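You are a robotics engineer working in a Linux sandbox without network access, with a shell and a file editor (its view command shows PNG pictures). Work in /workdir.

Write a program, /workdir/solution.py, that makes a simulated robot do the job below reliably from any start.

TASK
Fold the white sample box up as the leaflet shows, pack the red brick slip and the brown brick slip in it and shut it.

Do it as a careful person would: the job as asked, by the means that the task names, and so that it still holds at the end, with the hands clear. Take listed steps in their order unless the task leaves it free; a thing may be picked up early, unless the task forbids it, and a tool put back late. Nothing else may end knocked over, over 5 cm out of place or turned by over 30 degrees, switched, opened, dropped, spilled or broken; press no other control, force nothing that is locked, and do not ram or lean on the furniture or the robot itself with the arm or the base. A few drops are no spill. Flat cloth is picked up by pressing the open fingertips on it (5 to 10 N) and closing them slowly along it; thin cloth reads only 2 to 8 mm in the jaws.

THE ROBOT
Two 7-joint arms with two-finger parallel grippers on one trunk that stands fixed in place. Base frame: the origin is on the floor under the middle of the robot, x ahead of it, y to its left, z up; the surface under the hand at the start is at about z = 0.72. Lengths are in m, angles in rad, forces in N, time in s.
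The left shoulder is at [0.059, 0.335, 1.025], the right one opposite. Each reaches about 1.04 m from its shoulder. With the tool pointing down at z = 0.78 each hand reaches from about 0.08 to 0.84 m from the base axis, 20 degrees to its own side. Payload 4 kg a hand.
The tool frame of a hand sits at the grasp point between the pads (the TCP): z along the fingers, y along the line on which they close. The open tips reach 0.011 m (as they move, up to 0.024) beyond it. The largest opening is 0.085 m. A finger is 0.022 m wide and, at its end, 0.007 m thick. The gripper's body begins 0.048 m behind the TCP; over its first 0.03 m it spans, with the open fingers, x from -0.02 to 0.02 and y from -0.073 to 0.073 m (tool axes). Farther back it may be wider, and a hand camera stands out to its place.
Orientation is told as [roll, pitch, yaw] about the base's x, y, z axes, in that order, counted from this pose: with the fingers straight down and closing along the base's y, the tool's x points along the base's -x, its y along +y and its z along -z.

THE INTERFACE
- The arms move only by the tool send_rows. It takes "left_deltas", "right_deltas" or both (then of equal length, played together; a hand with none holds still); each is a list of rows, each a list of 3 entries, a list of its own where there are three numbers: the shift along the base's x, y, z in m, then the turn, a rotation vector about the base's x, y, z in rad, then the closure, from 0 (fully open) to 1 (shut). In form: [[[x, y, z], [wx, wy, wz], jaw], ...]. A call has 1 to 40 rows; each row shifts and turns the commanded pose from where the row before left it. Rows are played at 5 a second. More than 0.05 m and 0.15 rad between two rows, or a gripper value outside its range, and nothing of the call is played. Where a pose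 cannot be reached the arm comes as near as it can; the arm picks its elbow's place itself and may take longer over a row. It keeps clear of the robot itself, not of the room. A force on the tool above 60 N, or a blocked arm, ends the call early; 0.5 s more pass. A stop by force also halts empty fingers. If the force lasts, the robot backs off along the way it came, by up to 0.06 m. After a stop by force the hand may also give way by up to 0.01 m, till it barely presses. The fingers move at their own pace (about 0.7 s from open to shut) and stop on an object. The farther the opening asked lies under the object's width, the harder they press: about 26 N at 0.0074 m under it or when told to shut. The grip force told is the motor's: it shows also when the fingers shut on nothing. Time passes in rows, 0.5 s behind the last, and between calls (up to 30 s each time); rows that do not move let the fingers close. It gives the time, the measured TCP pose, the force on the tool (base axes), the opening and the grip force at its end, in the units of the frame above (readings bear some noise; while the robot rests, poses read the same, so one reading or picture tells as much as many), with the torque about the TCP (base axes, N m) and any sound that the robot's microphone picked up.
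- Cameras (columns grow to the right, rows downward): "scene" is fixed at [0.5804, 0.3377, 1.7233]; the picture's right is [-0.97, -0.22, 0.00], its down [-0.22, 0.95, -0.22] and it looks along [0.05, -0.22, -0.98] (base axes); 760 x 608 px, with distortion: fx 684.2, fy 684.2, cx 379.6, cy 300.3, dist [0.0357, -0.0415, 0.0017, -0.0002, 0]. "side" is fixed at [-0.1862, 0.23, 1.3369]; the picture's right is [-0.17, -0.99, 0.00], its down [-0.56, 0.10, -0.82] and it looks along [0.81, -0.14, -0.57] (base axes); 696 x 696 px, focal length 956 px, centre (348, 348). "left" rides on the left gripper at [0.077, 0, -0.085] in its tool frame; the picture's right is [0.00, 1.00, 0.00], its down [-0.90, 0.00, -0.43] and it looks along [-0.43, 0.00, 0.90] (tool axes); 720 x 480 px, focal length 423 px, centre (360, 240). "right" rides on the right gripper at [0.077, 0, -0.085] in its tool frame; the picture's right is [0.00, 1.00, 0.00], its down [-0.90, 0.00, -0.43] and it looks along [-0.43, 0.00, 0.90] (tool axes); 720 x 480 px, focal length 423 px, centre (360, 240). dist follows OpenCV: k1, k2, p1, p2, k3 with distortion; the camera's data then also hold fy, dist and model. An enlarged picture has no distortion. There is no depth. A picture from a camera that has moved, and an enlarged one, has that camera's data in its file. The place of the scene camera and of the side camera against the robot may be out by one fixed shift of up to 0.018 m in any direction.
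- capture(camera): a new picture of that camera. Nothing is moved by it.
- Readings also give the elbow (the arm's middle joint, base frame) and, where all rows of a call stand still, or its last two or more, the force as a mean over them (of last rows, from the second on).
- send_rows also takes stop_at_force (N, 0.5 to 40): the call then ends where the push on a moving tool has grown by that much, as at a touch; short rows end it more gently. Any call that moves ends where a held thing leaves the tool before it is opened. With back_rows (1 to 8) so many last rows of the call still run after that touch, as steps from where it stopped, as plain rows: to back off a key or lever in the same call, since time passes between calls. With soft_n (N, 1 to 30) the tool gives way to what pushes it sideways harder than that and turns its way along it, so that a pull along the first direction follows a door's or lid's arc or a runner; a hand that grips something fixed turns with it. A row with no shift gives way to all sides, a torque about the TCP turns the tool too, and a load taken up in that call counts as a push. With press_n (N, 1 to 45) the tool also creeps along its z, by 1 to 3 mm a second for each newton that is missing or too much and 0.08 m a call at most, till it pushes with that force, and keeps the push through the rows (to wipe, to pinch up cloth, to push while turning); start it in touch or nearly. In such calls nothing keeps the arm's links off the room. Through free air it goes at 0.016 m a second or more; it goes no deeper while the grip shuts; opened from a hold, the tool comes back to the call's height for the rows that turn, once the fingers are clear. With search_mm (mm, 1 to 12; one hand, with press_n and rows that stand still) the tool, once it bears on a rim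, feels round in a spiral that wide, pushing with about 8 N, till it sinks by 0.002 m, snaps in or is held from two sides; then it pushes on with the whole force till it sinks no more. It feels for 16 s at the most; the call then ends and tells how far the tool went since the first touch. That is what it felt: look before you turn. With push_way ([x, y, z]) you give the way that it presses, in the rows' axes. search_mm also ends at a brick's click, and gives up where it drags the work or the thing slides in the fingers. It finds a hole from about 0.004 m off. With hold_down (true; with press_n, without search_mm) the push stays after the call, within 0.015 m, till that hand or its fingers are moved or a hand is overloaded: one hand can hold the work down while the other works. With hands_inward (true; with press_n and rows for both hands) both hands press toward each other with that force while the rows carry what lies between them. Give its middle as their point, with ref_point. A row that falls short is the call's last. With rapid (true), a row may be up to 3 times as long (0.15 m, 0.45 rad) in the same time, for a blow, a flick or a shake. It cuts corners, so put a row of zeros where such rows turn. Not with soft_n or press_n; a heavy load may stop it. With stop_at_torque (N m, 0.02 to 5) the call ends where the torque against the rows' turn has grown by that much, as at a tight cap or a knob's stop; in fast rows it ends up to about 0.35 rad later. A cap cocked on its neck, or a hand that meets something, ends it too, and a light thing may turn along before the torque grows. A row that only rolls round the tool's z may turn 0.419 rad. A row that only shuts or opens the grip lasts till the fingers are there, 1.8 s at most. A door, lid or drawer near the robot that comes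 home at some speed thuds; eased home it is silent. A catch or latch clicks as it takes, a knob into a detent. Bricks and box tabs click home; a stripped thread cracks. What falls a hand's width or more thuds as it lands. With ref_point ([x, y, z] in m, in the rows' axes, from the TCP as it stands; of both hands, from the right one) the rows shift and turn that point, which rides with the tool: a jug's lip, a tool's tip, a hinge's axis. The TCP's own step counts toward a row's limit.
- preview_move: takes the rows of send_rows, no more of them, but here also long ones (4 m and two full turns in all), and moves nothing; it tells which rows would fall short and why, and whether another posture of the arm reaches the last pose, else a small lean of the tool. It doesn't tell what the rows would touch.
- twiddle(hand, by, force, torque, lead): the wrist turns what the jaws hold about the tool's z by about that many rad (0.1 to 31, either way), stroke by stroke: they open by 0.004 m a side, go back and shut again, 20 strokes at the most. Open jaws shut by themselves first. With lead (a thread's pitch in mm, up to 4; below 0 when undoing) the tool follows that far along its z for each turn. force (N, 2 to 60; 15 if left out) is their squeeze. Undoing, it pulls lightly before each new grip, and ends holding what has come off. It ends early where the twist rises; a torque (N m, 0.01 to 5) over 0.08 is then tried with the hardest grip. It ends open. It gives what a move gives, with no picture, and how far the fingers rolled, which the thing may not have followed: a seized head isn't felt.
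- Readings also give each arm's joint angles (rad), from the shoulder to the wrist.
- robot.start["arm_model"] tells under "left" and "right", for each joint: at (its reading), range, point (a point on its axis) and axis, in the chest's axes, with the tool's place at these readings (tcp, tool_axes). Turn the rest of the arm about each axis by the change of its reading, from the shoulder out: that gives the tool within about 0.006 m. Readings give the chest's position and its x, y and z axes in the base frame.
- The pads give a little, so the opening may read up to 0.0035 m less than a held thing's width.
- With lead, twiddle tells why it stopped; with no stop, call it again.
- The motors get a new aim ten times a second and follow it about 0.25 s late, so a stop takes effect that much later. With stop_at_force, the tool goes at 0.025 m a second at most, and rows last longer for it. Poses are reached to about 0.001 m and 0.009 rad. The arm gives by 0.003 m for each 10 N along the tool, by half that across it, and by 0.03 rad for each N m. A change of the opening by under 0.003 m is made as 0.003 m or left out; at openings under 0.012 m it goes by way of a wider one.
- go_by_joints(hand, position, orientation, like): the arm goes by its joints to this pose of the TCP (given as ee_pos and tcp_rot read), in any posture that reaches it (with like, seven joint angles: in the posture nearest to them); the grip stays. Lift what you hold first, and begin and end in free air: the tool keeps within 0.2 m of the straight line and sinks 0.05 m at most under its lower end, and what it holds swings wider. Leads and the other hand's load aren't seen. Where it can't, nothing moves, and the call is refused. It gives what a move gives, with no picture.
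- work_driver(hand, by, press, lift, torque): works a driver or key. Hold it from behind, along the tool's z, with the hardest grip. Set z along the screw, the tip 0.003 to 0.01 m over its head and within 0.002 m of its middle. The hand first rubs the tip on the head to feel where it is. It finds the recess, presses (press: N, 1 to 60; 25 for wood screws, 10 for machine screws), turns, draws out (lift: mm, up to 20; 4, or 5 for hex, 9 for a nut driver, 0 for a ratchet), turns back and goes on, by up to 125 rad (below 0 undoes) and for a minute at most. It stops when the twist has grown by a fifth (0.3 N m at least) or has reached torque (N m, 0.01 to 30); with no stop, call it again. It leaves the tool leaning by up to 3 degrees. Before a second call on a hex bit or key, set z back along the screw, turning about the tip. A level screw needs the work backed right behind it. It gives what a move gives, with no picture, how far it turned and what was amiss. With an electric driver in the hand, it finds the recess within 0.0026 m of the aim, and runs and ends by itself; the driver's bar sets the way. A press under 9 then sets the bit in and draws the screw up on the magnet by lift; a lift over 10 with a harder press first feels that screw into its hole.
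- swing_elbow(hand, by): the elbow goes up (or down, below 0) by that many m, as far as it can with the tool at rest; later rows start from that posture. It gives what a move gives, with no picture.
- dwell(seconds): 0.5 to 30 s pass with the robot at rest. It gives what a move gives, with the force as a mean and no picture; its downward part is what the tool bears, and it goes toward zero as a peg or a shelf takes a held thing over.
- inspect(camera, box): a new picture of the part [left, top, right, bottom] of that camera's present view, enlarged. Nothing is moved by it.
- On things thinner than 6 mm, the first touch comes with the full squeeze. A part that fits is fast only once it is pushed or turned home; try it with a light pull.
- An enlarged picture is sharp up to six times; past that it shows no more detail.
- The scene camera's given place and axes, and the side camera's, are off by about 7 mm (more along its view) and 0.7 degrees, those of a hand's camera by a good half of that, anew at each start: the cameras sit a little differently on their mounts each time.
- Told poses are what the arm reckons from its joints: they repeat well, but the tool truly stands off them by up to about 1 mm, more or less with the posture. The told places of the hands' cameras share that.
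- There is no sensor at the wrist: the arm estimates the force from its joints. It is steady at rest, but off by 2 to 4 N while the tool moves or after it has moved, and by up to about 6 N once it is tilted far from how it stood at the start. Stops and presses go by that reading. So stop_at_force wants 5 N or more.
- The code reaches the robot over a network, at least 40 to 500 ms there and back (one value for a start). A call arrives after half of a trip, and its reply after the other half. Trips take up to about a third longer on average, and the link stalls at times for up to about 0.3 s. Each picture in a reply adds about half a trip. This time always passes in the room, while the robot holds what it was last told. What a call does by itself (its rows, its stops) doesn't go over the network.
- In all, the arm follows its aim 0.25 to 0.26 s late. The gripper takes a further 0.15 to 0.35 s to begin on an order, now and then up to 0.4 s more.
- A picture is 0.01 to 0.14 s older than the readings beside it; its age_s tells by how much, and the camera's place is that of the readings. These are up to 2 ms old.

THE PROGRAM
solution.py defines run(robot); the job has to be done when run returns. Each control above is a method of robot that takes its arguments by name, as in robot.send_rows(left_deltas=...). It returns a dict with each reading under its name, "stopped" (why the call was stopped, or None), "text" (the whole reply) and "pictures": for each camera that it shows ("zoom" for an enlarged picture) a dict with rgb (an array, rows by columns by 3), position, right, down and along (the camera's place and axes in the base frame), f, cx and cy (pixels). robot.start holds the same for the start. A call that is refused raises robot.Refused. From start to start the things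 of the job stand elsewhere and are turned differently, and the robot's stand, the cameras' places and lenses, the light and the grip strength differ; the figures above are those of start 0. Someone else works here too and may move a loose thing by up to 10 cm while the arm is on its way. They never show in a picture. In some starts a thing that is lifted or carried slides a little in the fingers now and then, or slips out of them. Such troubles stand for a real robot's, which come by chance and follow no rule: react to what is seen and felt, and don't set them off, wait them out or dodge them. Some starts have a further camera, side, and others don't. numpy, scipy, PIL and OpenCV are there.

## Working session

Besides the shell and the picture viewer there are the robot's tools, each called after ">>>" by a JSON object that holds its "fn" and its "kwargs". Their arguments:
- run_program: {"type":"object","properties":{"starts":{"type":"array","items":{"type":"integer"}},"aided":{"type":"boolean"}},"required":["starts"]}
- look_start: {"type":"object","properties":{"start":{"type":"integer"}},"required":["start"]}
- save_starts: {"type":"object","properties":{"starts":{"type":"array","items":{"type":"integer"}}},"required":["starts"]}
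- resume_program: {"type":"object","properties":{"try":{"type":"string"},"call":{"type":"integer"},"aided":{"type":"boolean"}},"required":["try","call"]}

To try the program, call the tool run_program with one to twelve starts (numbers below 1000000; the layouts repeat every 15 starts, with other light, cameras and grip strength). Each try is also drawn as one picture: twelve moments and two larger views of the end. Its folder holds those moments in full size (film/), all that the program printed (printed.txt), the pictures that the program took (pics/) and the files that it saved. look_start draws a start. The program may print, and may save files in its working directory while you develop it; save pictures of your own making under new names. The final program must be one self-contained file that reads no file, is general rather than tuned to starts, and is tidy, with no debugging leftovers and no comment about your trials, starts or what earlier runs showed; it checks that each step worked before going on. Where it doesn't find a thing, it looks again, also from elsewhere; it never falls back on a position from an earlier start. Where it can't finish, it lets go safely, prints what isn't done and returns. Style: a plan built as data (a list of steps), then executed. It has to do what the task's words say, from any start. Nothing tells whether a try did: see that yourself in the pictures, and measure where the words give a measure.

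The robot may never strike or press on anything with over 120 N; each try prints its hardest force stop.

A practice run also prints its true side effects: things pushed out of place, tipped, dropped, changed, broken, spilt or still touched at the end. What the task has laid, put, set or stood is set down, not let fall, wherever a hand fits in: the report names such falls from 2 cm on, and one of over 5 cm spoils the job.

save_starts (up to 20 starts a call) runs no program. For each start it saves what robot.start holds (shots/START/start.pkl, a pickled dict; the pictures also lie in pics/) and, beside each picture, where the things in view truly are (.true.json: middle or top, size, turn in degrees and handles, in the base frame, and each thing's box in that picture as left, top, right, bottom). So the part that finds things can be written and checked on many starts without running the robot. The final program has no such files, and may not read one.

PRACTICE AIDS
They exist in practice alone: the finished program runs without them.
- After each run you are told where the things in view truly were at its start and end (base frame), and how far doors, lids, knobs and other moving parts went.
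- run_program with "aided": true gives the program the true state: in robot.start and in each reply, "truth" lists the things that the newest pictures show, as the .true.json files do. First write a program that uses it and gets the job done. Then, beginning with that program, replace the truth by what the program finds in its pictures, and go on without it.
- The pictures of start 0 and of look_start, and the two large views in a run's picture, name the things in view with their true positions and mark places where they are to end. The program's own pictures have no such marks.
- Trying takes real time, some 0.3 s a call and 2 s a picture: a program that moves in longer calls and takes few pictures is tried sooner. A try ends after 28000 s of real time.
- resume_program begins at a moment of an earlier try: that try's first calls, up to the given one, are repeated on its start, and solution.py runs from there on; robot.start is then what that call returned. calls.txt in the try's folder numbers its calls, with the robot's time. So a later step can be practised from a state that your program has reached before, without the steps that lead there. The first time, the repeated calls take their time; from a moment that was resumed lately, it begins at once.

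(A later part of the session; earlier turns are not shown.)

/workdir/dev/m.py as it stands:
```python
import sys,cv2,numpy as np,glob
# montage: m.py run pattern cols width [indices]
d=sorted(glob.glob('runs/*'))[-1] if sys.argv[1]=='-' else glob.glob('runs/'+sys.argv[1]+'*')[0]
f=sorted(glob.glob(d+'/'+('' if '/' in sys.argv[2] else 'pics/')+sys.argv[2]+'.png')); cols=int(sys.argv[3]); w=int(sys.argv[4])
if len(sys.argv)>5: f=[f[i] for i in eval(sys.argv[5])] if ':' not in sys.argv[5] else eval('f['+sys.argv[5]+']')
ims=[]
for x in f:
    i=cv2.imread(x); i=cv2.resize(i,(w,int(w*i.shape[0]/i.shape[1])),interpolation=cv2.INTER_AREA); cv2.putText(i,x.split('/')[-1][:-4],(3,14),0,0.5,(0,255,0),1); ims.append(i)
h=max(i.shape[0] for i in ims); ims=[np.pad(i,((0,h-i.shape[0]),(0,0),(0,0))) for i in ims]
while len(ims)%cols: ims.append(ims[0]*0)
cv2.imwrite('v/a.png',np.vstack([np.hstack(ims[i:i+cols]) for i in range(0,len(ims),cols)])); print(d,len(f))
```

```bash
cd /workdir; grep -v "^ #" runs/060_start2/log.txt | cut -c1-170; echo; grep -n "roll_front\|take_hold\|release" runs/060_start2/log.txt | awk -F: '$1>100' | head -30 | cut -c1-170
```

```text
== find the things (call 0)
SURVEY t=18 box[596,158,-73] err[-0.7,-1.2] 0.4  red[108,-259] e1 brown[199,-139] e1
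  cams scene[-0.3,0.1,-1.5,-27.1,-6.3,-12.1] right[0.0,-0.1,0.1,0.3,3.8,1.7] left[-0.4,0.2,-0.4,3.1,-1.0,4.2] side[0.0,0.0,0.0,0.0,0.0,0.0]
== fold the left side up (call 11)
  share left [-140,0,2] [0,1,107] hold [25,0,10] [0,-32,-120] room 37
LOOK t=48 box[596,155,-73] err[-1.0,0.4] 0.4 ls=83+1 lfe=-37-1 lbe=-37+1 red[106,-258] e1 brown[196,-139] e1
== fold the right side up (call 24)
  share right [140,0,2] [-17,-6,-73] hold [-25,0,8] [0,22,120] room 35
LOOK t=76 box[595,156,-73] err[-0.5,0.2] 0.3 rs=85+0 rfe=-38+0 rbe=-38+0 red[107,-257] e1 brown[197,-139] e1
== fold the right back ear in (call 37)
  share left [117,65,11] [5,10,-73] hold [-25,-20,9] [-28,-16,30] room 36
LOOK t=104 box[595,155,-72] err[-1.6,0.3] -0.6 rs=81+0 rbe=84+0 red[107,-257] e1 brown[197,-138] e1
== fold the right front ear in (call 48)
  share right [116,-69,11] [-15,-5,-73] hold [-25,20,6] [10,6,0] room 36
LOOK t=126 box[595,156,-72] err[-0.9,-0.8] -0.5 rfe=80+1 red[106,-258] e1 brown[196,-137] e2
== fold the left front ear in (call 59)
  share left [-117,-65,11] [-8,-2,108] hold [25,20,7] [0,-22,-90] room 41
LOOK t=148 box[595,156,-72] err[-0.9,-0.8] -0.5 ls=80+1 lfe=84+1 red[106,-258] e1 brown[197,-139] e2
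== fold the left back ear in (call 70)
  share left [-116,69,11] [8,2,108] hold [25,-20,6] [0,-12,-60] room 38
LOOK t=168 box[594,155,-72] err[-1.6,0.9] -0.4 ls=76+1 lbe=88-1 red[106,-258] e1 brown[197,-139] e2
== crease the front (call 81)
  share right [0,-167,0] [-1,0,18] hold [0,58,7] [0,22,90] room 41
LOOK t=202 box[596,156,-72] err[-1.0,0.4] -0.3 fw=20+0 wt=4+0 iw=77-1 red[105,-260] e1 brown[196,-141] e2
== roll the front over the ears and lock it (call 97)
  share right [30,-71,17] [4,-11,-72] hold [-60,-69,48] [-6,20,138] room 39
  share right [30,-71,17] [4,-11,-72] hold [-15,45,5] [10,6,90] room 49
!! roll the front over the ears and lock it: the tabs did not click home
LOOK t=243 box[596,155,-73] err[-1.7,0.9] 0.1 rs=85+0 ls=84-10 rfe=83-6 lfe=84+7 fw=52-1 wt=34+1 red[107,-259] e2 brown[197,-138] e2
== roll the front over the ears and lock it (call 116)
  share right [30,-71,17] [4,-11,-73] hold [-60,-69,48] [-6,20,137] room 39
  share right [30,-71,17] [4,-11,-73] hold [-15,45,5] [10,6,90] room 49
!! roll the front over the ears and lock it: the tabs did not click home
LOOK t=286 box[585,153,-74] err[-1.0,1.4] 0.3 ls=84-11 rfe=83-7 lfe=84+7 wt=38-8 iw=77+11 red[110,-247] e2 brown[200,-125] e2
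== roll the front over the ears and lock it (call 138)
  share right [30,-71,17] [7,-23,106] hold [-60,-69,49] [-2,29,106] room 38
  share right [30,-71,17] [7,-23,106] hold [-15,45,4] [12,0,90] room 50
!! roll the front over the ears and lock it: the tabs did not click home
LOOK t=331 box[579,154,-73] err[-1.0,1.1] -0.1 ls=84-11 rfe=83-8 lfe=84+7 red[112,-241] e1 brown[201,-122] e2
== roll the front over the ears and lock it (call 160)
  share right [30,-71,17] [7,-23,107] hold [-60,-69,49] [-2,29,107] room 38
  share right [30,-71,17] [7,-23,107] hold [-15,45,6] [-6,10,90] room 45
!! roll the front over the ears and lock it: the tabs did not click home
LOOK t=375 box[572,154,-73] err[-1.3,0.6] -0.4 ls=84-11 rfe=83-8 lfe=84+8 red[116,-234] e1 brown[204,-113] e2
!! left: ['roll the front over the ears and lock it']

101: #112 t=239 roll_front:1304 l[-61,-70,93] F[0,-3,3] w0 r[31,-69,50] F[0,1,-1] w71 
111: #121 t=251 take_hold:1077 l[-15,44,4] F[2,1,37] w0 r[30,-115,60] F[-1,0,-1] w58 
112: #122 t=255 roll_front:1283 l[-15,45,4] F[2,1,37] w0 r[31,-50,57] F[-1,-8,1] w60 
113: #123 t=260 roll_front:1285 l[-15,45,4] F[2,1,37] w0 r[33,-69,15] F[-1,3,4] w29 
114: #124 t=261 release:1084 l[-15,44,15] F[0,1,2] w0 r[32,-71,13] F[0,1,3] w28 
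115: #125 t=265 roll_front:1287 l[-15,44,16] F[0,1,2] w0 r[33,-79,5] F[2,-1,16] w14 
116: #126 t=266 roll_front:1290 l[-15,44,16] F[0,1,2] w0 r[33,-79,5] F[2,-2,16] w14 
117: #127 t=268 roll_front:1290 l[-15,44,16] F[0,1,2] w0 r[33,-79,5] F[2,-2,16] w13 
118: #128 t=270 roll_front:1290 l[-15,44,16] F[0,1,2] w0 r[33,-79,5] F[2,-2,16] w13 
119: #129 t=271 roll_front:1290 l[-15,44,16] F[0,1,2] w0 r[33,-79,5] F[2,-2,16] w13 
121: #131 t=276 roll_front:1299 l[-59,-67,46] F[2,-3,26] w0 r[32,-71,5] F[2,2,27] w10 
122: #132 t=278 roll_front:1299 l[-59,-67,46] F[4,-4,33] w0 r[32,-71,5] F[1,3,27] w10 
123: #133 t=279 roll_front:1299 l[-59,-66,46] F[5,-5,40] w0 r[32,-71,5] F[1,3,27] w10 
124: #134 t=282 roll_front:1304 l[-60,-68,92] F[0,-2,3] w0 r[32,-71,51] F[1,1,-2] w70 
134: #143 t=297 take_hold:1077 l[-15,44,3] F[0,1,39] w0 r[30,-115,60] F[0,0,-1] w58 
135: #144 t=301 roll_front:1283 l[-15,45,3] F[1,2,39] w0 r[30,-50,57] F[1,-10,-0] w61 
136: #145 t=306 roll_front:1285 l[-15,45,3] F[0,2,39] w0 r[34,-66,17] F[-1,4,4] w28 
137: #146 t=307 release:1084 l[-15,44,14] F[0,1,3] w0 r[35,-69,13] F[1,1,1] w28 
138: #147 t=311 roll_front:1287 l[-15,44,14] F[0,1,3] w0 r[34,-76,7] F[3,-1,16] w18 
139: #148 t=312 roll_front:1290 l[-15,44,14] F[0,1,3] w0 r[34,-76,7] F[3,-2,16] w18 
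140: #149 t=314 roll_front:1290 l[-15,44,14] F[0,1,3] w0 r[34,-76,7] F[3,-1,16] w18 
141: #150 t=315 roll_front:1290 l[-15,44,14] F[0,1,3] w0 r[34,-76,7] F[3,-2,16] w18 
142: #151 t=317 roll_front:1290 l[-15,44,14] F[0,1,3] w0 r[34,-76,7] F[3,-1,16] w18 
144: #153 t=322 roll_front:1299 l[-64,-63,42] F[1,4,15] w0 r[34,-71,7] F[5,0,30] w16 
145: #154 t=323 roll_front:1299 l[-64,-63,41] F[1,2,22] w0 r[34,-71,7] F[5,-1,30] w14 
146: #155 t=324 roll_front:1299 l[-64,-62,41] F[2,2,28] w0 r[34,-72,6] F[4,-1,30] w14 
147: #156 t=327 roll_front:1304 l[-60,-68,94] F[-1,-1,3] w0 r[34,-70,52] F[0,1,-2] w70 
157: #165 t=340 take_hold:1077 l[-15,44,4] F[3,3,36] w0 r[30,-115,59] F[0,0,-2] w58 
158: #166 t=345 roll_front:1283 l[-15,45,4] F[3,3,35] w0 r[30,-51,57] F[1,-7,2] w60 
159: #167 t=350 roll_front:1285 l[-15,45,4] F[3,3,35] w0 r[34,-69,14] F[-1,3,2] w28 
```

```bash
cd /workdir; grep -v "^ #" runs/060_start4/log.txt | cut -c1-190
```

```text
== find the things (call 0)
SURVEY t=21 box[550,57,-53] err[0.6,1.0] 0.1  red[-31,-199] e4 brown[133,-155] e4
  cams scene[-0.7,-0.0,-0.2,6.7,-3.8,-11.6] right[-0.3,-0.0,0.9,-3.4,4.5,-5.4] left[0.1,0.1,-0.2,-0.3,2.6,8.8] side[0.0,0.0,0.0,0.0,0.0,0.0]
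== fold the left side up (call 11)
  choose carry right [374,-38,724,0,0,-50] [538,-248,720,0,0,-20]
  [19] stopped in row 6 (right hand): the force on the tool changed by as much as was asked; the commanded pose now lies on the row's line, as far along as the tool got
  share left [-140,0,2] [4,4,127] hold [25,0,10] [16,-28,-30] room 38
LOOK t=70 box[550,56,-53] err[0.0,1.7] 0.4 ls=82-1 lfe=-37-2 lbe=-37+1 brown[135,-157] e4 red[239,-191] e4
== fold the right side up (call 33)
  share right [140,0,2] [-16,-14,-53] hold [-25,0,8] [0,22,120] room 35
LOOK t=102 box[549,57,-53] err[-0.1,0.8] 0.1 rs=86+0 rfe=-39-1 rbe=-39+0 brown[136,-156] e2 red[240,-187] e4
== fold the right back ear in (call 46)
  share left [116,65,11] [8,16,-53] hold [-25,-20,4] [-10,-6,-60] room 34
LOOK t=126 box[549,57,-53] err[-0.2,1.2] 0.1 rs=81+0 rbe=85-1 brown[136,-154] e4 red[240,-188] e4
== fold the right front ear in (call 57)
  share right [113,-73,11] [-13,-10,-53] hold [-25,20,5] [0,12,-30] room 48
LOOK t=148 box[548,58,-53] err[0.1,1.1] -0.0 rfe=80+1 brown[137,-154] e4 red[242,-187] e4
== fold the left front ear in (call 68)
  share left [-118,-65,11] [-13,-10,-53] hold [25,20,8] [11,-19,-30] room 35
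LOOK t=173 box[548,58,-53] err[-0.0,0.9] -0.0 lfe=81+1 brown[137,-154] e4 red[242,-187] e4
== fold the left back ear in (call 79)
  share left [-113,73,11] [13,10,-53] hold [25,-20,4] [0,-12,0] room 35
LOOK t=195 box[548,58,-53] err[-0.6,1.1] 0.1 ls=76+1 lbe=83-1 brown[138,-154] e4 red[242,-187] e4
== crease the front (call 90)
  share right [0,-167,0] [-1,-1,37] hold [0,58,5] [10,6,90] room 40
LOOK t=229 box[548,59,-53] err[0.6,2.2] 0.4 fw=20-6 wt=5+2 iw=75+1 brown[135,-158] e2 red[241,-191] e4
== roll the front over the ears and lock it (call 106)
  share right [30,-71,17] [11,-14,-53] hold [-60,-69,46] [-4,15,97] room 34
  share right [30,-71,17] [11,-14,-53] hold [-15,45,4] [10,6,120] room 45
  [115] stopped in row 13 (right hand): the force on the tool passed its limit at 65 N (the readings are from after the stop); the commanded pose is now the measured one
!! roll the front over the ears and lock it: stopped in row 13 (right hand): the force on the tool passed its limit at 65 N (the readings are from after the stop); the commanded pose is now 
LOOK t=269 box[565,74,-51] err[-0.0,2.0] 0.1 ls=79+0 fw=53-1 brown[132,-184] e2 red[236,-220] e4
== roll the front over the ears and lock it (call 125)
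  share right [30,-71,17] [11,-14,-51] hold [-60,-69,46] [-9,11,99] room 36
  share right [30,-71,17] [11,-14,-51] hold [0,45,5] [-6,10,120] room 39
  [133] stopped in row 3 (right hand): the held thing left the tool; the commanded pose is now the measured one
  [138] heard: click, click
LOOK t=306 box[565,74,-51] err[-0.2,1.9] 0.4 rs=89+0 ls=89+0 rfe=90+0 lfe=90+0 fw=89-3 wt=81-6 iw=98-1 brown[133,-186] e2 red[235,-222] e3
== pack the red slip (call 142)
  choose carry right [544,-247,724,0,0,-18] [551,102,723,0,0,39]
  [150] stopped in row 6 (right hand): the force on the tool changed by as much as was asked; the commanded pose now lies on the row's line, as far along as the tool got
LOOK t=339 box[559,80,-53] err[-0.4,1.5] 0.1 wt=81+30 brown[149,-177] e4 red[-31,5] e1
== pack the brown slip (call 155)
  choose carry right [508,-145,724,0,0,-18] [582,60,723,0,0,37]
  [163] stopped in row 3 (right hand): the force on the tool changed by as much as was asked; the commanded pose now lies on the row's line, as far along as the tool got
LOOK t=362 box[559,80,-53] err[-0.7,1.5] 0.1 wt=81+27 red[-30,4] e1 brown[27,6] e3
== bring the lid within reach (call 167)
  choose draw_near right [503,39,746,0,0,-53] [363,-41,746,0,0,-53]
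LOOK t=379 box[419,2,-53] err[-0.3,1.4] 0.4 wt=78+30 iw=101-5 red[-31,5] e1 brown[31,5] e2
== fold the right lid wing up (call 175)
  share right [126,190,2] [-16,-14,-53] hold [-25,190,8] [0,22,120] room 37
LOOK t=409 box[417,4,-53] err[0.1,2.3] 0.3 wt=78+29 rlw=92-1 red[-28,5] e2 brown[27,7] e3
== fold the left lid wing up (call 188)
  share left [-126,190,2] [9,8,127] hold [25,170,8] [0,-22,-60] room 36
LOOK t=435 box[418,3,-54] err[0.1,2.4] 0.4 wt=78+29 llw=90+2 red[-33,6] e3 brown[28,2] e3
== fold the lid flap up (call 201)
  share left [0,300,2] [1,1,36] hold [0,135,5] [-10,-6,-90] room 37
LOOK t=460 box[416,1,-54] err[0.5,2.9] 0.4 wt=78+30 lf=65+1 red[-30,3] e2 brown[30,3] e2
== crease the back wall (call 214)
  share left [-20,251,7] [-2,-2,-54] hold [31,-9,28] [0,-22,-60] room 25
LOOK t=481 box[417,1,-54] err[-0.6,2.2] -0.0 wt=78+29 iw=101-16 bw=12+0 red[-30,4] e1 brown[32,5] e2
== shut the lid (call 226)
  share left [20,258,16] [1,1,36] hold [-45,-74,47] [-30,8,36] room 48
!! shut the lid: the box no longer lies where it was seen
LOOK t=494 box[417,1,-54] err[0.2,2.3] 0.1 wt=78+28 iw=101-17 red[-30,9] e4 brown[31,4] e2
== shut the lid (call 233)
  share left [20,258,16] [3,-2,-144] hold [-45,-74,47] [-30,8,36] room 34
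!! look at the box: the box is nowhere to be seen
!! look at the box: the box is nowhere to be seen
!! left: ['shut the lid']
```

```bash
cd /workdir; sed -n '/== crease the front/,/LOOK t=243/p' runs/060_start2/log.txt | cut -c1-150; echo; sed -n '/== roll the front over the ears and lock it (call 106/,/== pack the red/p' runs/060_start4/log.txt | cut -c1-150
```

```text
== crease the front (call 81)
  share right [0,-167,0] [-1,0,18] hold [0,58,7] [0,22,90] room 41
 #82 t=173 travel:905 l[0,58,95] F[1,-1,5] w0 r[-1,-175,94] F[-1,1,1] w0 room 88
 #85 t=175 approach:1039 l[1,58,20] F[0,0,3] w0 r[0,-175,12] F[0,0,-1] w0 
 #86 t=177 take_hold:1077 l[0,58,7] F[0,3,44] w0 r[0,-175,0] F[2,-1,8] w0 
 #87 t=179 raise_front:1230 l[0,58,7] F[1,6,43] w0 r[0,-169,1] F[0,-20,4] w0 
 #88 t=181 raise_front:1238 l[0,58,7] F[1,6,42] w0 r[0,-161,24] F[2,-19,6] w0 
 #89 t=183 raise_front:1239 l[0,58,7] F[1,6,43] w0 r[0,-173,0] F[1,-3,6] w0 
 #90 t=190 raise_front:1241 l[0,59,7] F[1,6,43] w0 r[1,-120,30] F[0,-1,0] w0 
 #91 t=193 raise_front:1250 l[0,59,7] F[1,5,43] w0 r[-1,-133,1] F[-2,-19,3] w0 
 #92 t=195 raise_front:1251 l[0,59,6] F[1,6,42] w0 r[0,-115,35] F[-1,-15,10] w0 
 #93 t=197 raise_front:1252 l[0,59,6] F[1,6,43] w0 r[0,-145,60] F[1,0,-1] w0 
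 #94 t=198 release:1084 l[0,57,18] F[1,0,3] w0 r[0,-146,60] F[1,0,-1] w0 
 #95 t=202 travel:905 l[-83,87,210] F[0,0,2] w0 r[127,-75,210] F[0,0,0] w0 room 71
LOOK t=202 box[596,156,-72] err[-1.0,0.4] -0.3 fw=20+0 wt=4+0 iw=77-1 red[105,-260] e1 brown[196,-141] e2
== roll the front over the ears and lock it (call 97)
  share right [30,-71,17] [4,-11,-72] hold [-60,-69,48] [-6,20,138] room 39
  share right [30,-71,17] [4,-11,-72] hold [-15,45,5] [10,6,90] room 49
 #98 t=208 travel:905 l[-15,45,96] F[-1,-2,5] w0 r[31,-115,96] F[0,0,0] w58 room 94
 #101 t=210 approach:1039 l[-15,45,18] F[-1,-2,3] w0 r[30,-115,59] F[0,0,1] w58 
 #102 t=212 take_hold:1077 l[-14,45,3] F[1,0,39] w0 r[31,-115,60] F[0,0,0] w58 
 #103 t=216 roll_front:1283 l[-15,45,3] F[1,0,39] w0 r[32,-50,57] F[-1,-8,0] w60 
 #104 t=220 roll_front:1285 l[-15,45,3] F[1,1,38] w0 r[32,-60,38] F[1,-5,26] w31 
 #105 t=222 release:1084 l[-15,45,15] F[2,-1,4] w0 r[32,-61,36] F[1,-5,25] w32 
 #106 t=227 roll_front:1287 l[-15,45,15] F[2,-1,4] w0 r[32,-72,12] F[1,1,21] w11 
 #107 t=229 roll_front:1290 l[-15,45,15] F[1,-1,4] w0 r[31,-73,10] F[1,2,19] w9 
 #108 t=232 travel:905 l[-61,-69,56] F[0,-1,4] w0 r[31,-70,9] F[0,2,17] w9 room 28
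 #109 t=234 roll_front:1299 l[-61,-68,46] F[2,-5,25] w0 r[31,-69,5] F[-1,2,26] w10 
 #110 t=235 roll_front:1299 l[-61,-68,46] F[3,-7,31] w0 r[31,-69,5] F[-1,2,26] w10 
 #111 t=236 roll_front:1299 l[-62,-67,46] F[3,-8,40] w0 r[31,-69,5] F[-1,2,25] w10 
 #112 t=239 roll_front:1304 l[-61,-70,93] F[0,-3,3] w0 r[31,-69,50] F[0,1,-1] w71 
!! roll the front over the ears and lock it: the tabs did not click home
 #113 t=241 let_go:1586 l[-61,-69,111] F[1,-4,2] w0 r[32,-69,110] F[1,0,-2] w71 
 #114 t=243 travel:905 l[-82,86,210] F[0,0,2] w0 r[82,-218,210] F[-1,1,-1] w0 room 37
LOOK t=243 box[596,155,-73] err[-1.7,0.9] 0.1 rs=85+0 ls=84-10 rfe=83-6 lfe=84+7 fw=52-1 wt=34+1 red[107,-259] e2 brown[197,-138] e2

== roll the front over the ears and lock it (call 106)
  share right [30,-71,17] [11,-14,-53] hold [-60,-69,46] [-4,15,97] room 34
  share right [30,-71,17] [11,-14,-53] hold [-15,45,4] [10,6,120] room 45
 #107 t=236 travel:905 l[-14,45,95] F[0,0,-2] w0 r[30,-114,95] F[0,-3,-0] w58 room 92
 #110 t=238 approach:1039 l[-14,45,17] F[0,0,-1] w0 r[30,-114,59] F[0,-3,0] w58 
 #111 t=240 take_hold:1077 l[-15,45,3] F[4,1,32] w0 r[30,-114,59] F[0,-3,0] w58 
 #112 t=244 roll_front:1283 l[-15,45,3] F[4,2,32] w0 r[32,-51,54] F[2,-13,-3] w60 
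 #113 t=248 roll_front:1285 l[-15,45,3] F[5,2,31] w0 r[31,-61,41] F[2,-11,32] w30 
 #114 t=250 release:1084 l[-14,46,15] F[1,0,-0] w0 r[31,-61,40] F[2,-12,31] w30 
  [115] stopped in row 13 (right hand): the force on the tool passed its limit at 65 N (the readings are from after the stop); the commanded pose is n
 #115 t=254 roll_front:1287 l[-14,46,14] F[1,-1,0] w0 r[33,-58,47] F[1,-5,5] w20 
!! roll the front over the ears and lock it: stopped in row 13 (right hand): the force on the tool passed its limit at 65 N (the readings are from aft
 #116 t=256 let_go:1585 l[-14,46,14] F[1,-1,-0] w0 r[32,-60,43] F[1,-1,2] w32 
 #117 t=258 let_go:1586 l[-15,46,85] F[0,1,-2] w0 r[32,-60,106] F[0,-2,-1] w32 
 #118 t=260 travel:905 l[-45,81,209] F[0,0,0] w0 r[26,-237,210] F[0,-1,-0] w0 room 45
 #121 t=264 travel:905 l[-455,261,299] F[1,1,-1] w0 r[273,-285,290] F[-1,-1,-0] w0 room 54
 #123 t=269 travel:905 l[-43,82,211] F[0,0,-1] w0 r[4,-260,211] F[1,-3,-0] w0 room 54
LOOK t=269 box[565,74,-51] err[-0.0,2.0] 0.1 ls=79+0 fw=53-1 brown[132,-184] e2 red[236,-220] e4
== roll the front over the ears and lock it (call 125)
  share right [30,-71,17] [11,-14,-51] hold [-60,-69,46] [-9,11,99] room 36
  share right [30,-71,17] [11,-14,-51] hold [0,45,5] [-6,10,120] room 39
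 #126 t=274 travel:905 l[-1,45,95] F[1,-1,0] w0 r[31,-114,95] F[0,-3,0] w58 room 82
 #129 t=276 approach:1039 l[0,45,17] F[2,-2,-0] w0 r[31,-115,58] F[0,-4,0] w58 
 #130 t=278 take_hold:1077 l[-1,45,5] F[4,2,36] w0 r[29,-115,60] F[0,-4,-1] w58 
 #131 t=282 roll_front:1283 l[0,45,5] F[4,2,35] w0 r[31,-52,55] F[0,-14,-2] w60 
 #132 t=287 roll_front:1285 l[0,45,5] F[4,3,34] w0 r[29,-63,34] F[0,-10,20] w30 
  [133] stopped in row 3 (right hand): the held thing left the tool; the commanded pose is now the measured one
 #134 t=290 release:1084 l[0,45,16] F[1,-1,-1] w0 r[29,-64,23] F[-1,-1,5] w28 
 #135 t=294 roll_front:1287 l[0,45,17] F[1,-1,-1] w0 r[30,-73,13] F[0,-2,21] w9 
 #136 t=297 travel:905 l[-58,-70,54] F[0,0,0] w0 r[30,-70,13] F[0,-2,21] w9 room 24
 #137 t=299 roll_front:1299 l[-58,-68,44] F[4,-3,20] w0 r[30,-70,11] F[-2,0,30] w9 
  [138] heard: click, click
 #138 t=300 roll_front:1299 l[-58,-67,43] F[6,-4,25] w0 r[30,-70,10] F[-2,1,31] w9 
 #139 t=304 roll_front:1304 l[-58,-71,92] F[1,0,-1] w0 r[30,-70,55] F[0,-2,-1] w26 
 #140 t=306 travel:905 l[-41,85,209] F[0,0,-0] w0 r[96,-143,210] F[1,-2,-1] w0 room 29
LOOK t=306 box[565,74,-51] err[-0.2,1.9] 0.4 rs=89+0 ls=89+0 rfe=90+0 lfe=90+0 fw=89-3 wt=81-6 iw=98-1 brown[133,-186] e2 red[235,-222] e3
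== pack the red slip (call 142)
```

```bash
cd /workdir; echo ------; ls runs/060_start2 runs/060_start2/pics | head -80
```

```text
------
runs/060_start2:
calls.txt
data.pkl
film
film.png
joints.txt
log.txt
pics
printed.txt
solution.py
survey.pkl

runs/060_start2/pics:
000_left.json
000_left.png
000_right.json
000_right.png
000_scene.json
000_scene.png
000_side.json
000_side.png
002_scene.json
002_scene.png
004_left.json
004_left.png
005_right.json
005_right.png
008_left.json
008_left.png
009_right.json
009_right.png
011_left.json
011_left.png
012_right.json
012_right.png
015_left.json
015_left.png
016_right.json
016_right.png
028_left.json
028_left.png
029_right.json
029_right.png
031_right.json
031_right.png
032_left.json
032_left.png
045_left.json
045_left.png
046_right.json
046_right.png
049_left.json
049_left.png
050_right.json
050_right.png
059_left.json
059_left.png
060_right.json
060_right.png
062_right.json
062_right.png
063_left.json
063_left.png
073_left.json
073_left.png
074_right.json
074_right.png
076_left.json
076_left.png
077_right.json
077_right.png
086_left.json
086_left.png
087_right.json
087_right.png
090_left.json
090_left.png
091_right.json
091_right.png
099_left.json
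```

```bash
cd /workdir; ls runs/060_start2/pics | grep png | tr '\n' ' '; ls runs/060_start2/film; python3 dev/m.py 060_start2 "*" 2 640 "[-18,-17,-14,-13]"; for r in 054 056_start2 056_start4; do echo $r; grep -n "roll_front\|click" runs/$r*/log.txt | cut -c1-150 | head -24; done
```

```text
000_left.png 000_right.png 000_scene.png 000_side.png 002_scene.png 004_left.png 005_right.png 008_left.png 009_right.png 011_left.png 012_right.png 015_left.png 016_right.png 028_left.png 029_right.png 031_right.png 032_left.png 045_left.png 046_right.png 049_left.png 050_right.png 059_left.png 060_right.png 062_right.png 063_left.png 073_left.png 074_right.png 076_left.png 077_right.png 086_left.png 087_right.png 090_left.png 091_right.png 099_left.png 100_right.png 103_right.png 104_left.png 118_left.png 119_right.png 122_right.png 123_left.png 140_left.png 141_right.png 144_right.png 145_left.png 165_left.png 166_right.png 169_right.png 170_left.png 190_left.png 191_right.png 193_right.png 194_left.png 214_left.png 215_right.png 00_0s.png
01_25s.png
02_48s.png
03_73s.png
04_104s.png
05_126s.png
06_152s.png
07_183s.png
08_220s.png
09_276s.png
10_329s.png
11_375s.png
runs/060_start2 4
054
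056_start2
056_start4
118: #118 t=246 roll_front:1136 l[0,45,4] F[1,-1,34] w0 r[32,-49,56] F[0,-10,-1] w59 
119: #119 t=250 roll_front:1138 l[0,45,4] F[1,0,34] w0 r[31,-62,30] F[1,-2,15] w30 
121: #121 t=256 roll_front:1140 l[-1,45,17] F[1,0,-2] w0 r[31,-67,20] F[2,1,30] w16 
123: #123 t=262 roll_front:1149 l[-63,-64,38] F[2,0,7] w0 r[29,-78,8] F[0,-12,36] w9 
124: #124 t=264 roll_front:1149 l[-66,-61,31] F[4,2,2] w0 r[29,-78,8] F[0,-12,36] w9 
125: #125 t=265 roll_front:1149 l[-65,-61,29] F[7,2,6] w0 r[29,-78,8] F[-1,-11,36] w9 
126: #126 t=268 roll_front:1154 l[-59,-69,92] F[1,0,-2] w0 r[30,-77,53] F[0,-3,-2] w69 
138: #137 t=285 roll_front:1136 l[-15,25,4] F[5,1,34] w0 r[32,-52,55] F[2,-15,-2] w60 
139: #138 t=289 roll_front:1138 l[-16,26,4] F[5,2,32] w0 r[29,-66,22] F[2,-3,4] w28 
141: #140 t=295 roll_front:1140 l[-15,25,17] F[2,0,-1] w0 r[27,-79,8] F[-1,-5,16] w9 
143: #142 t=299 roll_front:1149 l[-60,-65,43] F[4,-1,18] w0 r[27,-70,8] F[-3,2,31] w9 
144: #143 t=300 roll_front:1149 l[-61,-64,42] F[7,-3,23] w0 r[27,-69,6] F[-3,3,28] w9 
145:  [144] heard: click, click
146: #144 t=302 roll_front:1149 l[-61,-64,41] F[8,-4,28] w0 r[27,-70,6] F[-3,4,26] w9 
147: #145 t=304 roll_front:1154 l[-59,-70,92] F[1,0,-1] w0 r[27,-69,51] F[1,-2,-2] w26 grep: runs/054*/log.txt: No such file or directory
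```

View /workdir/v/a.png

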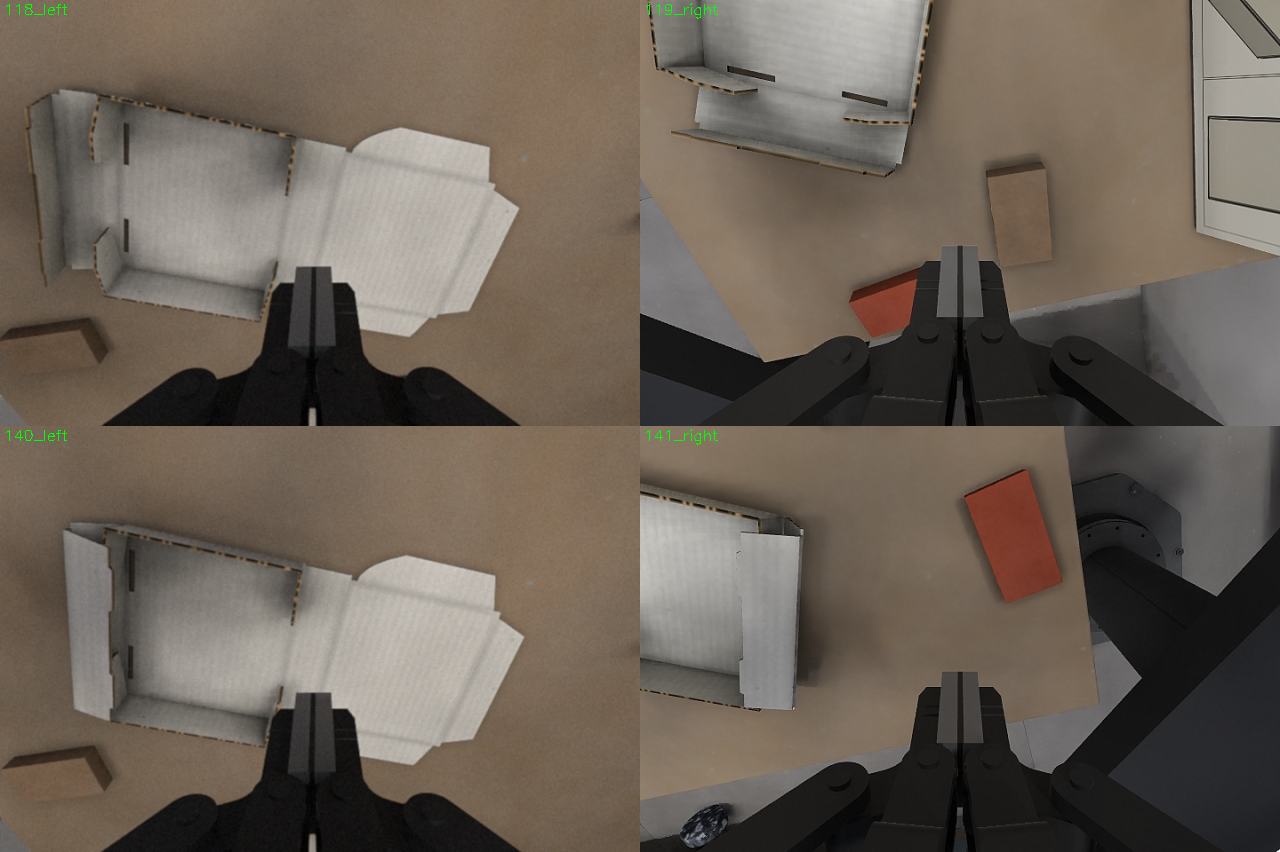

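```bash
cd /workdir; sed -n '/== bring the lid/,/LOOK t=379/p;/== crease the back/,$p' runs/060_start4/log.txt | cut -c1-150; ls runs/060_start4/pics | grep png | tail -40 | tr '\n' ' '
```

```text
== bring the lid within reach (call 167)
  choose draw_near right [503,39,746,0,0,-53] [363,-41,746,0,0,-53]
 #168 t=367 travel:905 l[-446,237,300] F[1,0,-1] w0 r[0,-71,95] F[0,-2,1] w28 room 116
 #170 t=369 approach:1039 l[-446,237,300] F[1,0,-1] w0 r[-1,-71,55] F[0,-2,2] w28 
 #171 t=371 draw_near:1480 l[-446,237,300] F[1,0,-0] w0 r[0,-71,25] F[-1,-1,2] w10 
 #172 t=376 draw_near:1485 l[-425,397,300] F[2,0,-1] w0 r[-1,-71,61] F[0,-1,-1] w28 
 #173 t=379 travel:905 l[-46,163,210] F[1,-1,1] w0 r[63,-109,210] F[-1,-1,-3] w0 room 89
LOOK t=379 box[419,2,-53] err[-0.3,1.4] 0.4 wt=78+30 iw=101-5 red[-31,5] e1 brown[31,5] e2
== crease the back wall (call 214)
  share left [-20,251,7] [-2,-2,-54] hold [31,-9,28] [0,-22,-60] room 25
 #215 t=465 travel:905 l[-20,251,95] F[0,1,0] w52 r[30,-8,95] F[1,-2,1] w0 room 100
 #218 t=467 approach:1039 l[-20,251,42] F[1,-1,-0] w52 r[31,-9,40] F[0,-2,0] w0 
 #219 t=468 take_hold:1077 l[-20,251,7] F[0,1,0] w52 r[31,-9,27] F[0,0,21] w0 
 #220 t=470 crease_back:1511 l[-20,248,9] F[0,-3,3] w3 r[31,-9,27] F[0,-1,21] w0 
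 #221 t=474 crease_back:1512 l[-18,241,53] F[2,-6,-2] w3 r[31,-8,27] F[1,0,21] w0 
 #222 t=476 crease_back:1514 l[-19,230,96] F[0,-1,-0] w50 r[31,-8,27] F[0,0,21] w0 
 #223 t=478 release:1084 l[-19,229,96] F[0,-1,-1] w50 r[31,-9,39] F[0,-3,-1] w0 
 #224 t=481 travel:905 l[-101,152,210] F[3,0,-2] w0 r[47,-68,210] F[1,-2,-1] w0 room 77
LOOK t=481 box[417,1,-54] err[-0.6,2.2] -0.0 wt=78+29 iw=101-16 bw=12+0 red[-30,4] e1 brown[32,5] e2
== shut the lid (call 226)
  share left [20,258,16] [1,1,36] hold [-45,-74,47] [-30,8,36] room 48
 #227 t=488 travel:905 l[20,272,95] F[0,-1,-1] w0 r[-45,-78,95] F[0,-2,2] w0 room 105
!! shut the lid: the box no longer lies where it was seen
 #230 t=489 let_go:1586 l[20,273,110] F[0,0,-1] w0 r[-45,-79,111] F[0,-2,-2] w0 
 #231 t=494 travel:905 l[-102,152,210] F[0,0,-2] w0 r[31,-92,210] F[0,-2,0] w0 room 98
LOOK t=494 box[417,1,-54] err[0.2,2.3] 0.1 wt=78+28 iw=101-17 red[-30,9] e4 brown[31,4] e2
== shut the lid (call 233)
  share left [20,258,16] [3,-2,-144] hold [-45,-74,47] [-30,8,36] room 34
 #234 t=501 travel:905 l[20,272,94] F[1,0,0] w0 r[-46,-78,95] F[0,-2,2] w0 room 99
 #237 t=503 approach:1039 l[21,272,16] F[1,0,-0] w0 r[-46,-78,59] F[0,-2,1] w0 
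 #238 t=505 take_hold:1077 l[19,273,17] F[0,-1,-1] w0 r[-45,-78,42] F[1,-2,12] w0 
 #239 t=513 shut_lid:1559 l[20,29,96] F[0,1,2] w0 r[-45,-78,41] F[1,-3,12] w0 
 #240 t=515 shut_lid:1561 l[19,58,52] F[2,-1,4] w0 r[-46,-103,62] F[-1,-1,-0] w0 
 #241 t=519 shut_lid:1565 l[19,59,52] F[2,0,4] w0 r[-46,-71,45] F[0,-3,7] w0 
 #242 t=521 shut_lid:1566 l[24,26,58] F[6,14,11] w0 r[-49,-76,45] F[-3,-9,8] w0 
 #243 t=523 shut_lid:1568 l[19,14,50] F[0,1,1] w0 r[-49,-146,105] F[1,0,-0] w0 
 #244 t=525 shut_lid:1570 l[21,-11,44] F[3,9,14] w0 r[-49,-145,105] F[1,0,-0] w0 
 #245 t=527 shut_lid:1571 l[20,-11,52] F[1,0,0] w0 r[-49,-145,105] F[1,0,-0] w0 
 #246 t=529 shut_lid:1572 l[20,-12,113] F[2,0,-1] w0 r[-49,-145,105] F[1,-1,-0] w0 
 #247 t=534 travel:905 l[-49,211,210] F[1,0,-0] w0 r[29,-107,210] F[0,-2,1] w0 room 67
 #250 t=538 travel:905 l[-432,390,300] F[2,1,-1] w0 r[310,-139,290] F[1,-1,0] w0 room 66
 #252 t=540 travel:905 l[-431,391,300] F[1,0,-2] w0 r[309,-138,290] F[1,-2,0] w0 room 90
 #254 t=542 travel:905 l[-431,391,300] F[1,0,-2] w0 r[310,-138,290] F[1,-2,1] w0 room 90
 #256 t=546 travel:905 l[-53,213,310] F[1,-1,-1] w0 r[156,59,309] F[1,-3,0] w0 room 89
!! look at the box: the box is nowhere to be seen
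 #259 t=548 let_go:1586 l[-53,213,310] F[1,-1,-1] w0 r[157,59,309] F[1,-3,0] w0 
 #260 t=553 travel:905 l[-47,211,209] F[2,-1,-1] w0 r[31,-108,211] F[2,-1,-0] w0 room 91
 #263 t=557 travel:905 l[-432,390,300] F[3,0,-1] w0 r[310,-138,290] F[-1,-2,0] w0 room 65
 #265 t=559 travel:905 l[-430,390,300] F[1,0,-2] w0 r[309,-138,290] F[-1,-3,-0] w0 room 90
 #267 t=561 travel:905 l[-431,391,300] F[1,0,-1] w0 r[309,-138,291] F[-1,-2,0] w0 room 90
 #269 t=566 travel:905 l[-52,213,309] F[1,-1,-2] w0 r[158,60,310] F[1,-2,0] w0 room 90
!! look at the box: the box is nowhere to be seen
 #272 t=568 let_go:1586 l[-53,213,310] F[1,-1,-2] w0 r[158,59,310] F[1,-2,0] w0 
!! left: ['shut the lid']
200_right.png 202_right.png 208_left.png 209_right.png 211_right.png 212_left.png 222_left.png 223_right.png 225_left.png 226_right.png 236_left.png 237_right.png 239_left.png 240_right.png 250_left.png 251_right.png 253_left.png 254_right.png 263_left.png 264_right.png 266_left.png 267_right.png 271_left.png 272_right.png 274_left.png 275_right.png 288_left.png 289_right.png 291_scene.png 293_side.png 295_scene.png 297_left.png 298_right.png 301_left.png 302_right.png 304_scene.png 306_side.png 308_scene.png 310_left.png 311_right.png 
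```

View /workdir/runs/060_start4/film.png

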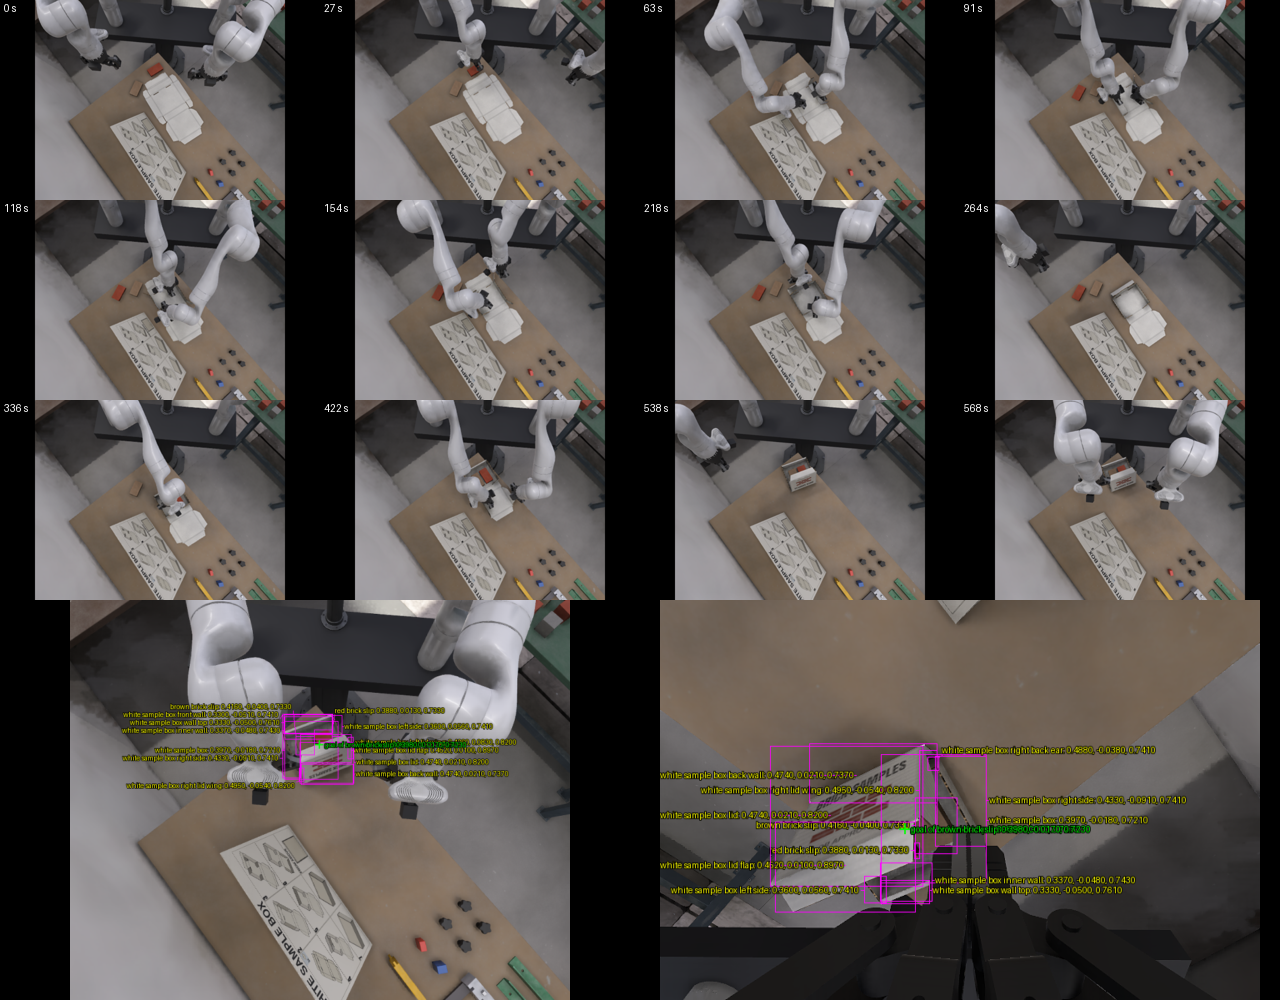

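```bash
cd /workdir; sed -n '/def shut_lid/,/def let_go\|^class\|^def /p' dev/job_054.bak | head -70; cat runs/054_start0/printed.txt | cut -c1-220 | tail -30
```

```text
    def shut_lid(self):
        box, arms = self.box, self.arms
        out = box.way(0, 1)
        # back wall, lid, how far from the lid's end the fingers end, the push along the lid
        lift = [(15, 0, 30, 0), (15, 0, 30, 6), (23, 0, 30, 5), (32, 0, 30, 4), (42, 0, 30, 3), (54, 0, 30, 2), (66, 0, 30, 1), (78, 0, 30, 0), (90, 0, 30, 0)]
        lower = [(90, 15, 32, 0), (90, 30, 42, 0), (90, 45, 60, 0), (90, 56, 85, 0), (90, 64, 102, 0), (90, 70, 110, 0)]
        tuck = [(90, 73, 95, 0), (90, 78, 75, 0), (90, 83, 66, 0)]
        home = [(90, 87, 50, 0), (90, 91, 40, 0)]

        def poses(stances, back, lid, short, squeeze):
            shape = box.copy({"back wall": back, "lid": lid})
            rotation, _ = shape.frame("lid")
            poses = stances.copy()
            if lid:
                point = shape.on("lid", (0, 251.2 - short), -CARD / 2)
                leads = np.array([max(tip_corners(s), key=lambda c: c @ (rotation[:, 2] - out / 9)) for s in stances])
            else:
                point = shape.on("lid", (0, 252.7), -CARD / 2) - short * UP
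                leads = np.array([min(tip_corners(s), key=lambda c: c @ (out + UP / 4)) for s in stances])
            poses[:, :3] += point - leads + np.outer(leads @ box.way(1, 0), box.way(1, 0))
            return poses, rotation[:, 2] * 180 / (138 - short) * min(back / 18, 1) - squeeze * rotation[:, 1]

        options = np.vstack([self.edge_stances(out) + np.r_[box.way(x, 0), 0, 0, 0, 0] for x in (-20, 0, 20)])
        work = np.stack([poses(options, *stage)[0] for stage in (lift[0], lift[-1], lower[2], tuck[-1])], 1)
        holds = stances([box.way(x, -y) for x in range(-24, 25, 8) for y in self.LEANS], (box.yaw + 90, box.yaw - 90))
        for pose in holds:
            corners = (tip_corners(pose) @ turn(UP, box.yaw))
            rear = corners[np.argmax(corners @ (0, 1, -0.3))]
            slope = np.tan(np.radians(-pose[3:5] @ out[:2]))
            pose[:3] = box.way(0, self.GUIDE - rear[1], 43.6 + (self.GUIDE + 75.5) * slope - rear[2])
        shapes = [box.copy({"back wall": 90, "lid": angle}) for angle in (20, 32, 42)]
        hand, way, (hold,) = self.share(work, [box.at(x, 0) for x in (-45, 45)], [], holds=holds, shapes_for_holder=shapes)
        holder, stance = other(hand), way[0].copy()
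        stance[:3] = box.way(box.local(stance[:3])[0], 0)

        def stroke(stage):
            (pose,), force = poses(stance[None], *stage)
            return self.pushing(hand, pose, force)

        land = shifted(way[0], 14 * out)
        self.take_hold(hand, land, shifted(hold, -4 * out), 2 * out - 26 * UP)
        self.dbg("held", holder)
        arms.move({hand: [stroke(stage) for stage in lift + lower[:3]]}, step=12)
        self.dbg("raised", hand)
        ready = shifted(hold, -30 * out + 14 * UP)
        arms.move({hand: [arms.aim[hand]] + [stroke(stage) for stage in lower[3:]],
                   holder: [arms.pose(holder), shifted(hold, 10 * UP - 8 * out), ready, ready]}, step=10)
        self.dbg("ready", hand)
        way = [self.pushing(holder, shifted(hold, box.way(0, y, z)), box.way(0, push, -down))
               for y, z, push, down in ((-17, 13, 0, 0), (-8, 7, 3, 1), (0, 2, 5, 2), (0, 0, 5, 14))]
        for w in way:
            arms.move({holder: [w]}, step=6)
            self.dbg("tuck", holder)
        arms.move({hand: [stroke(stage) for stage in tuck]}, step=8)
        self.dbg("tucked", hand)
        now = arms.pose(holder)
        arms.move({holder: [now, shifted(now, 8 * UP - 10 * out), shifted(now, 60 * UP - 70 * out)]}, step=15)
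        self.dbg("released", hand)
        shut = poses(stance[None], *home[-1])[0][0]
        arms.move({hand: [stroke(stage) for stage in home] + [self.pushing(hand, shut, -3 * out - 12 * UP)] * 2}, step=6)
        self.dbg("press", hand)
        arms.move({hand: [shifted(arms.pose(hand), 8 * UP)]}, step=3)
        arms.move({hand: [shifted(arms.pose(hand), 60 * UP)]}, step=15)
        self.dbg("done", hand)
  share left [-20.0, 258.0, 16.1] [0.6, 0.8, 56.0, 0.0] hold [45.0, -73.9, 44.9] [1.0, -12.8, -124.0, 0.0] room 37.3
#6 t=307 held r [45,-78,42] F[0,0,21] H-1 e-0,-0,0 bw=11 fw=90 iw=102 lbe=88 lf=67 lfe=90 lid=2 llw=85 ls=88 rbe=84 rlw=91 rs=88 wt=76
#8 t=316 raised l [-21,29,96] F[-1,1,2] H20 e-0,-0,0 bw=91 lbe=90 lid=46
#10 t=318 ready l [-21,57,50] F[-2,-1,5] H-0 e-0,-0,0 fw=89 lid=73 llw=86 rbe=90
#12 t=319 tuck r [46,-91,58] F[1,-1,1] H5 e-0,-0,0 lid=74
#14 t=320 tuck r [45,-80,52] F[2,-3,1] H4 e-0,-0,0 bw=89 lbe=89 lf=84 lid=77 rbe=89
#16 t=322 tuck r [45,-72,46] F[1,-4,0] H3 e-0,-0,0 bw=88 lf=102 lid=79
#18 t=323 tuck r [45,-72,44] F[1,-3,11] H2 e-0,-0,0 fw=90 lid=80
#20 t=325 tucked l [-20,17,53] F[-2,5,4] H11 e-0,-0,0 bw=91 fw=89 lbe=90 lf=109
#22 t=327 released l [-20,14,50] F[1,0,2] H0 e-0,-0,0 lf=95 lid=83 rbe=90
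#24 t=329 press l [-21,-13,38] F[1,5,10] H0 e-0,-0,0 lf=88 lid=92 llw=87 ls=89 rs=89
#27 t=332 done l [-21,-11,107] F[-2,0,-0] H0 e-0,-0,0 bw=90
#29 t=332 end l [-21,-11,107] F[-2,0,-0] H0 e-0,-0,0 
```

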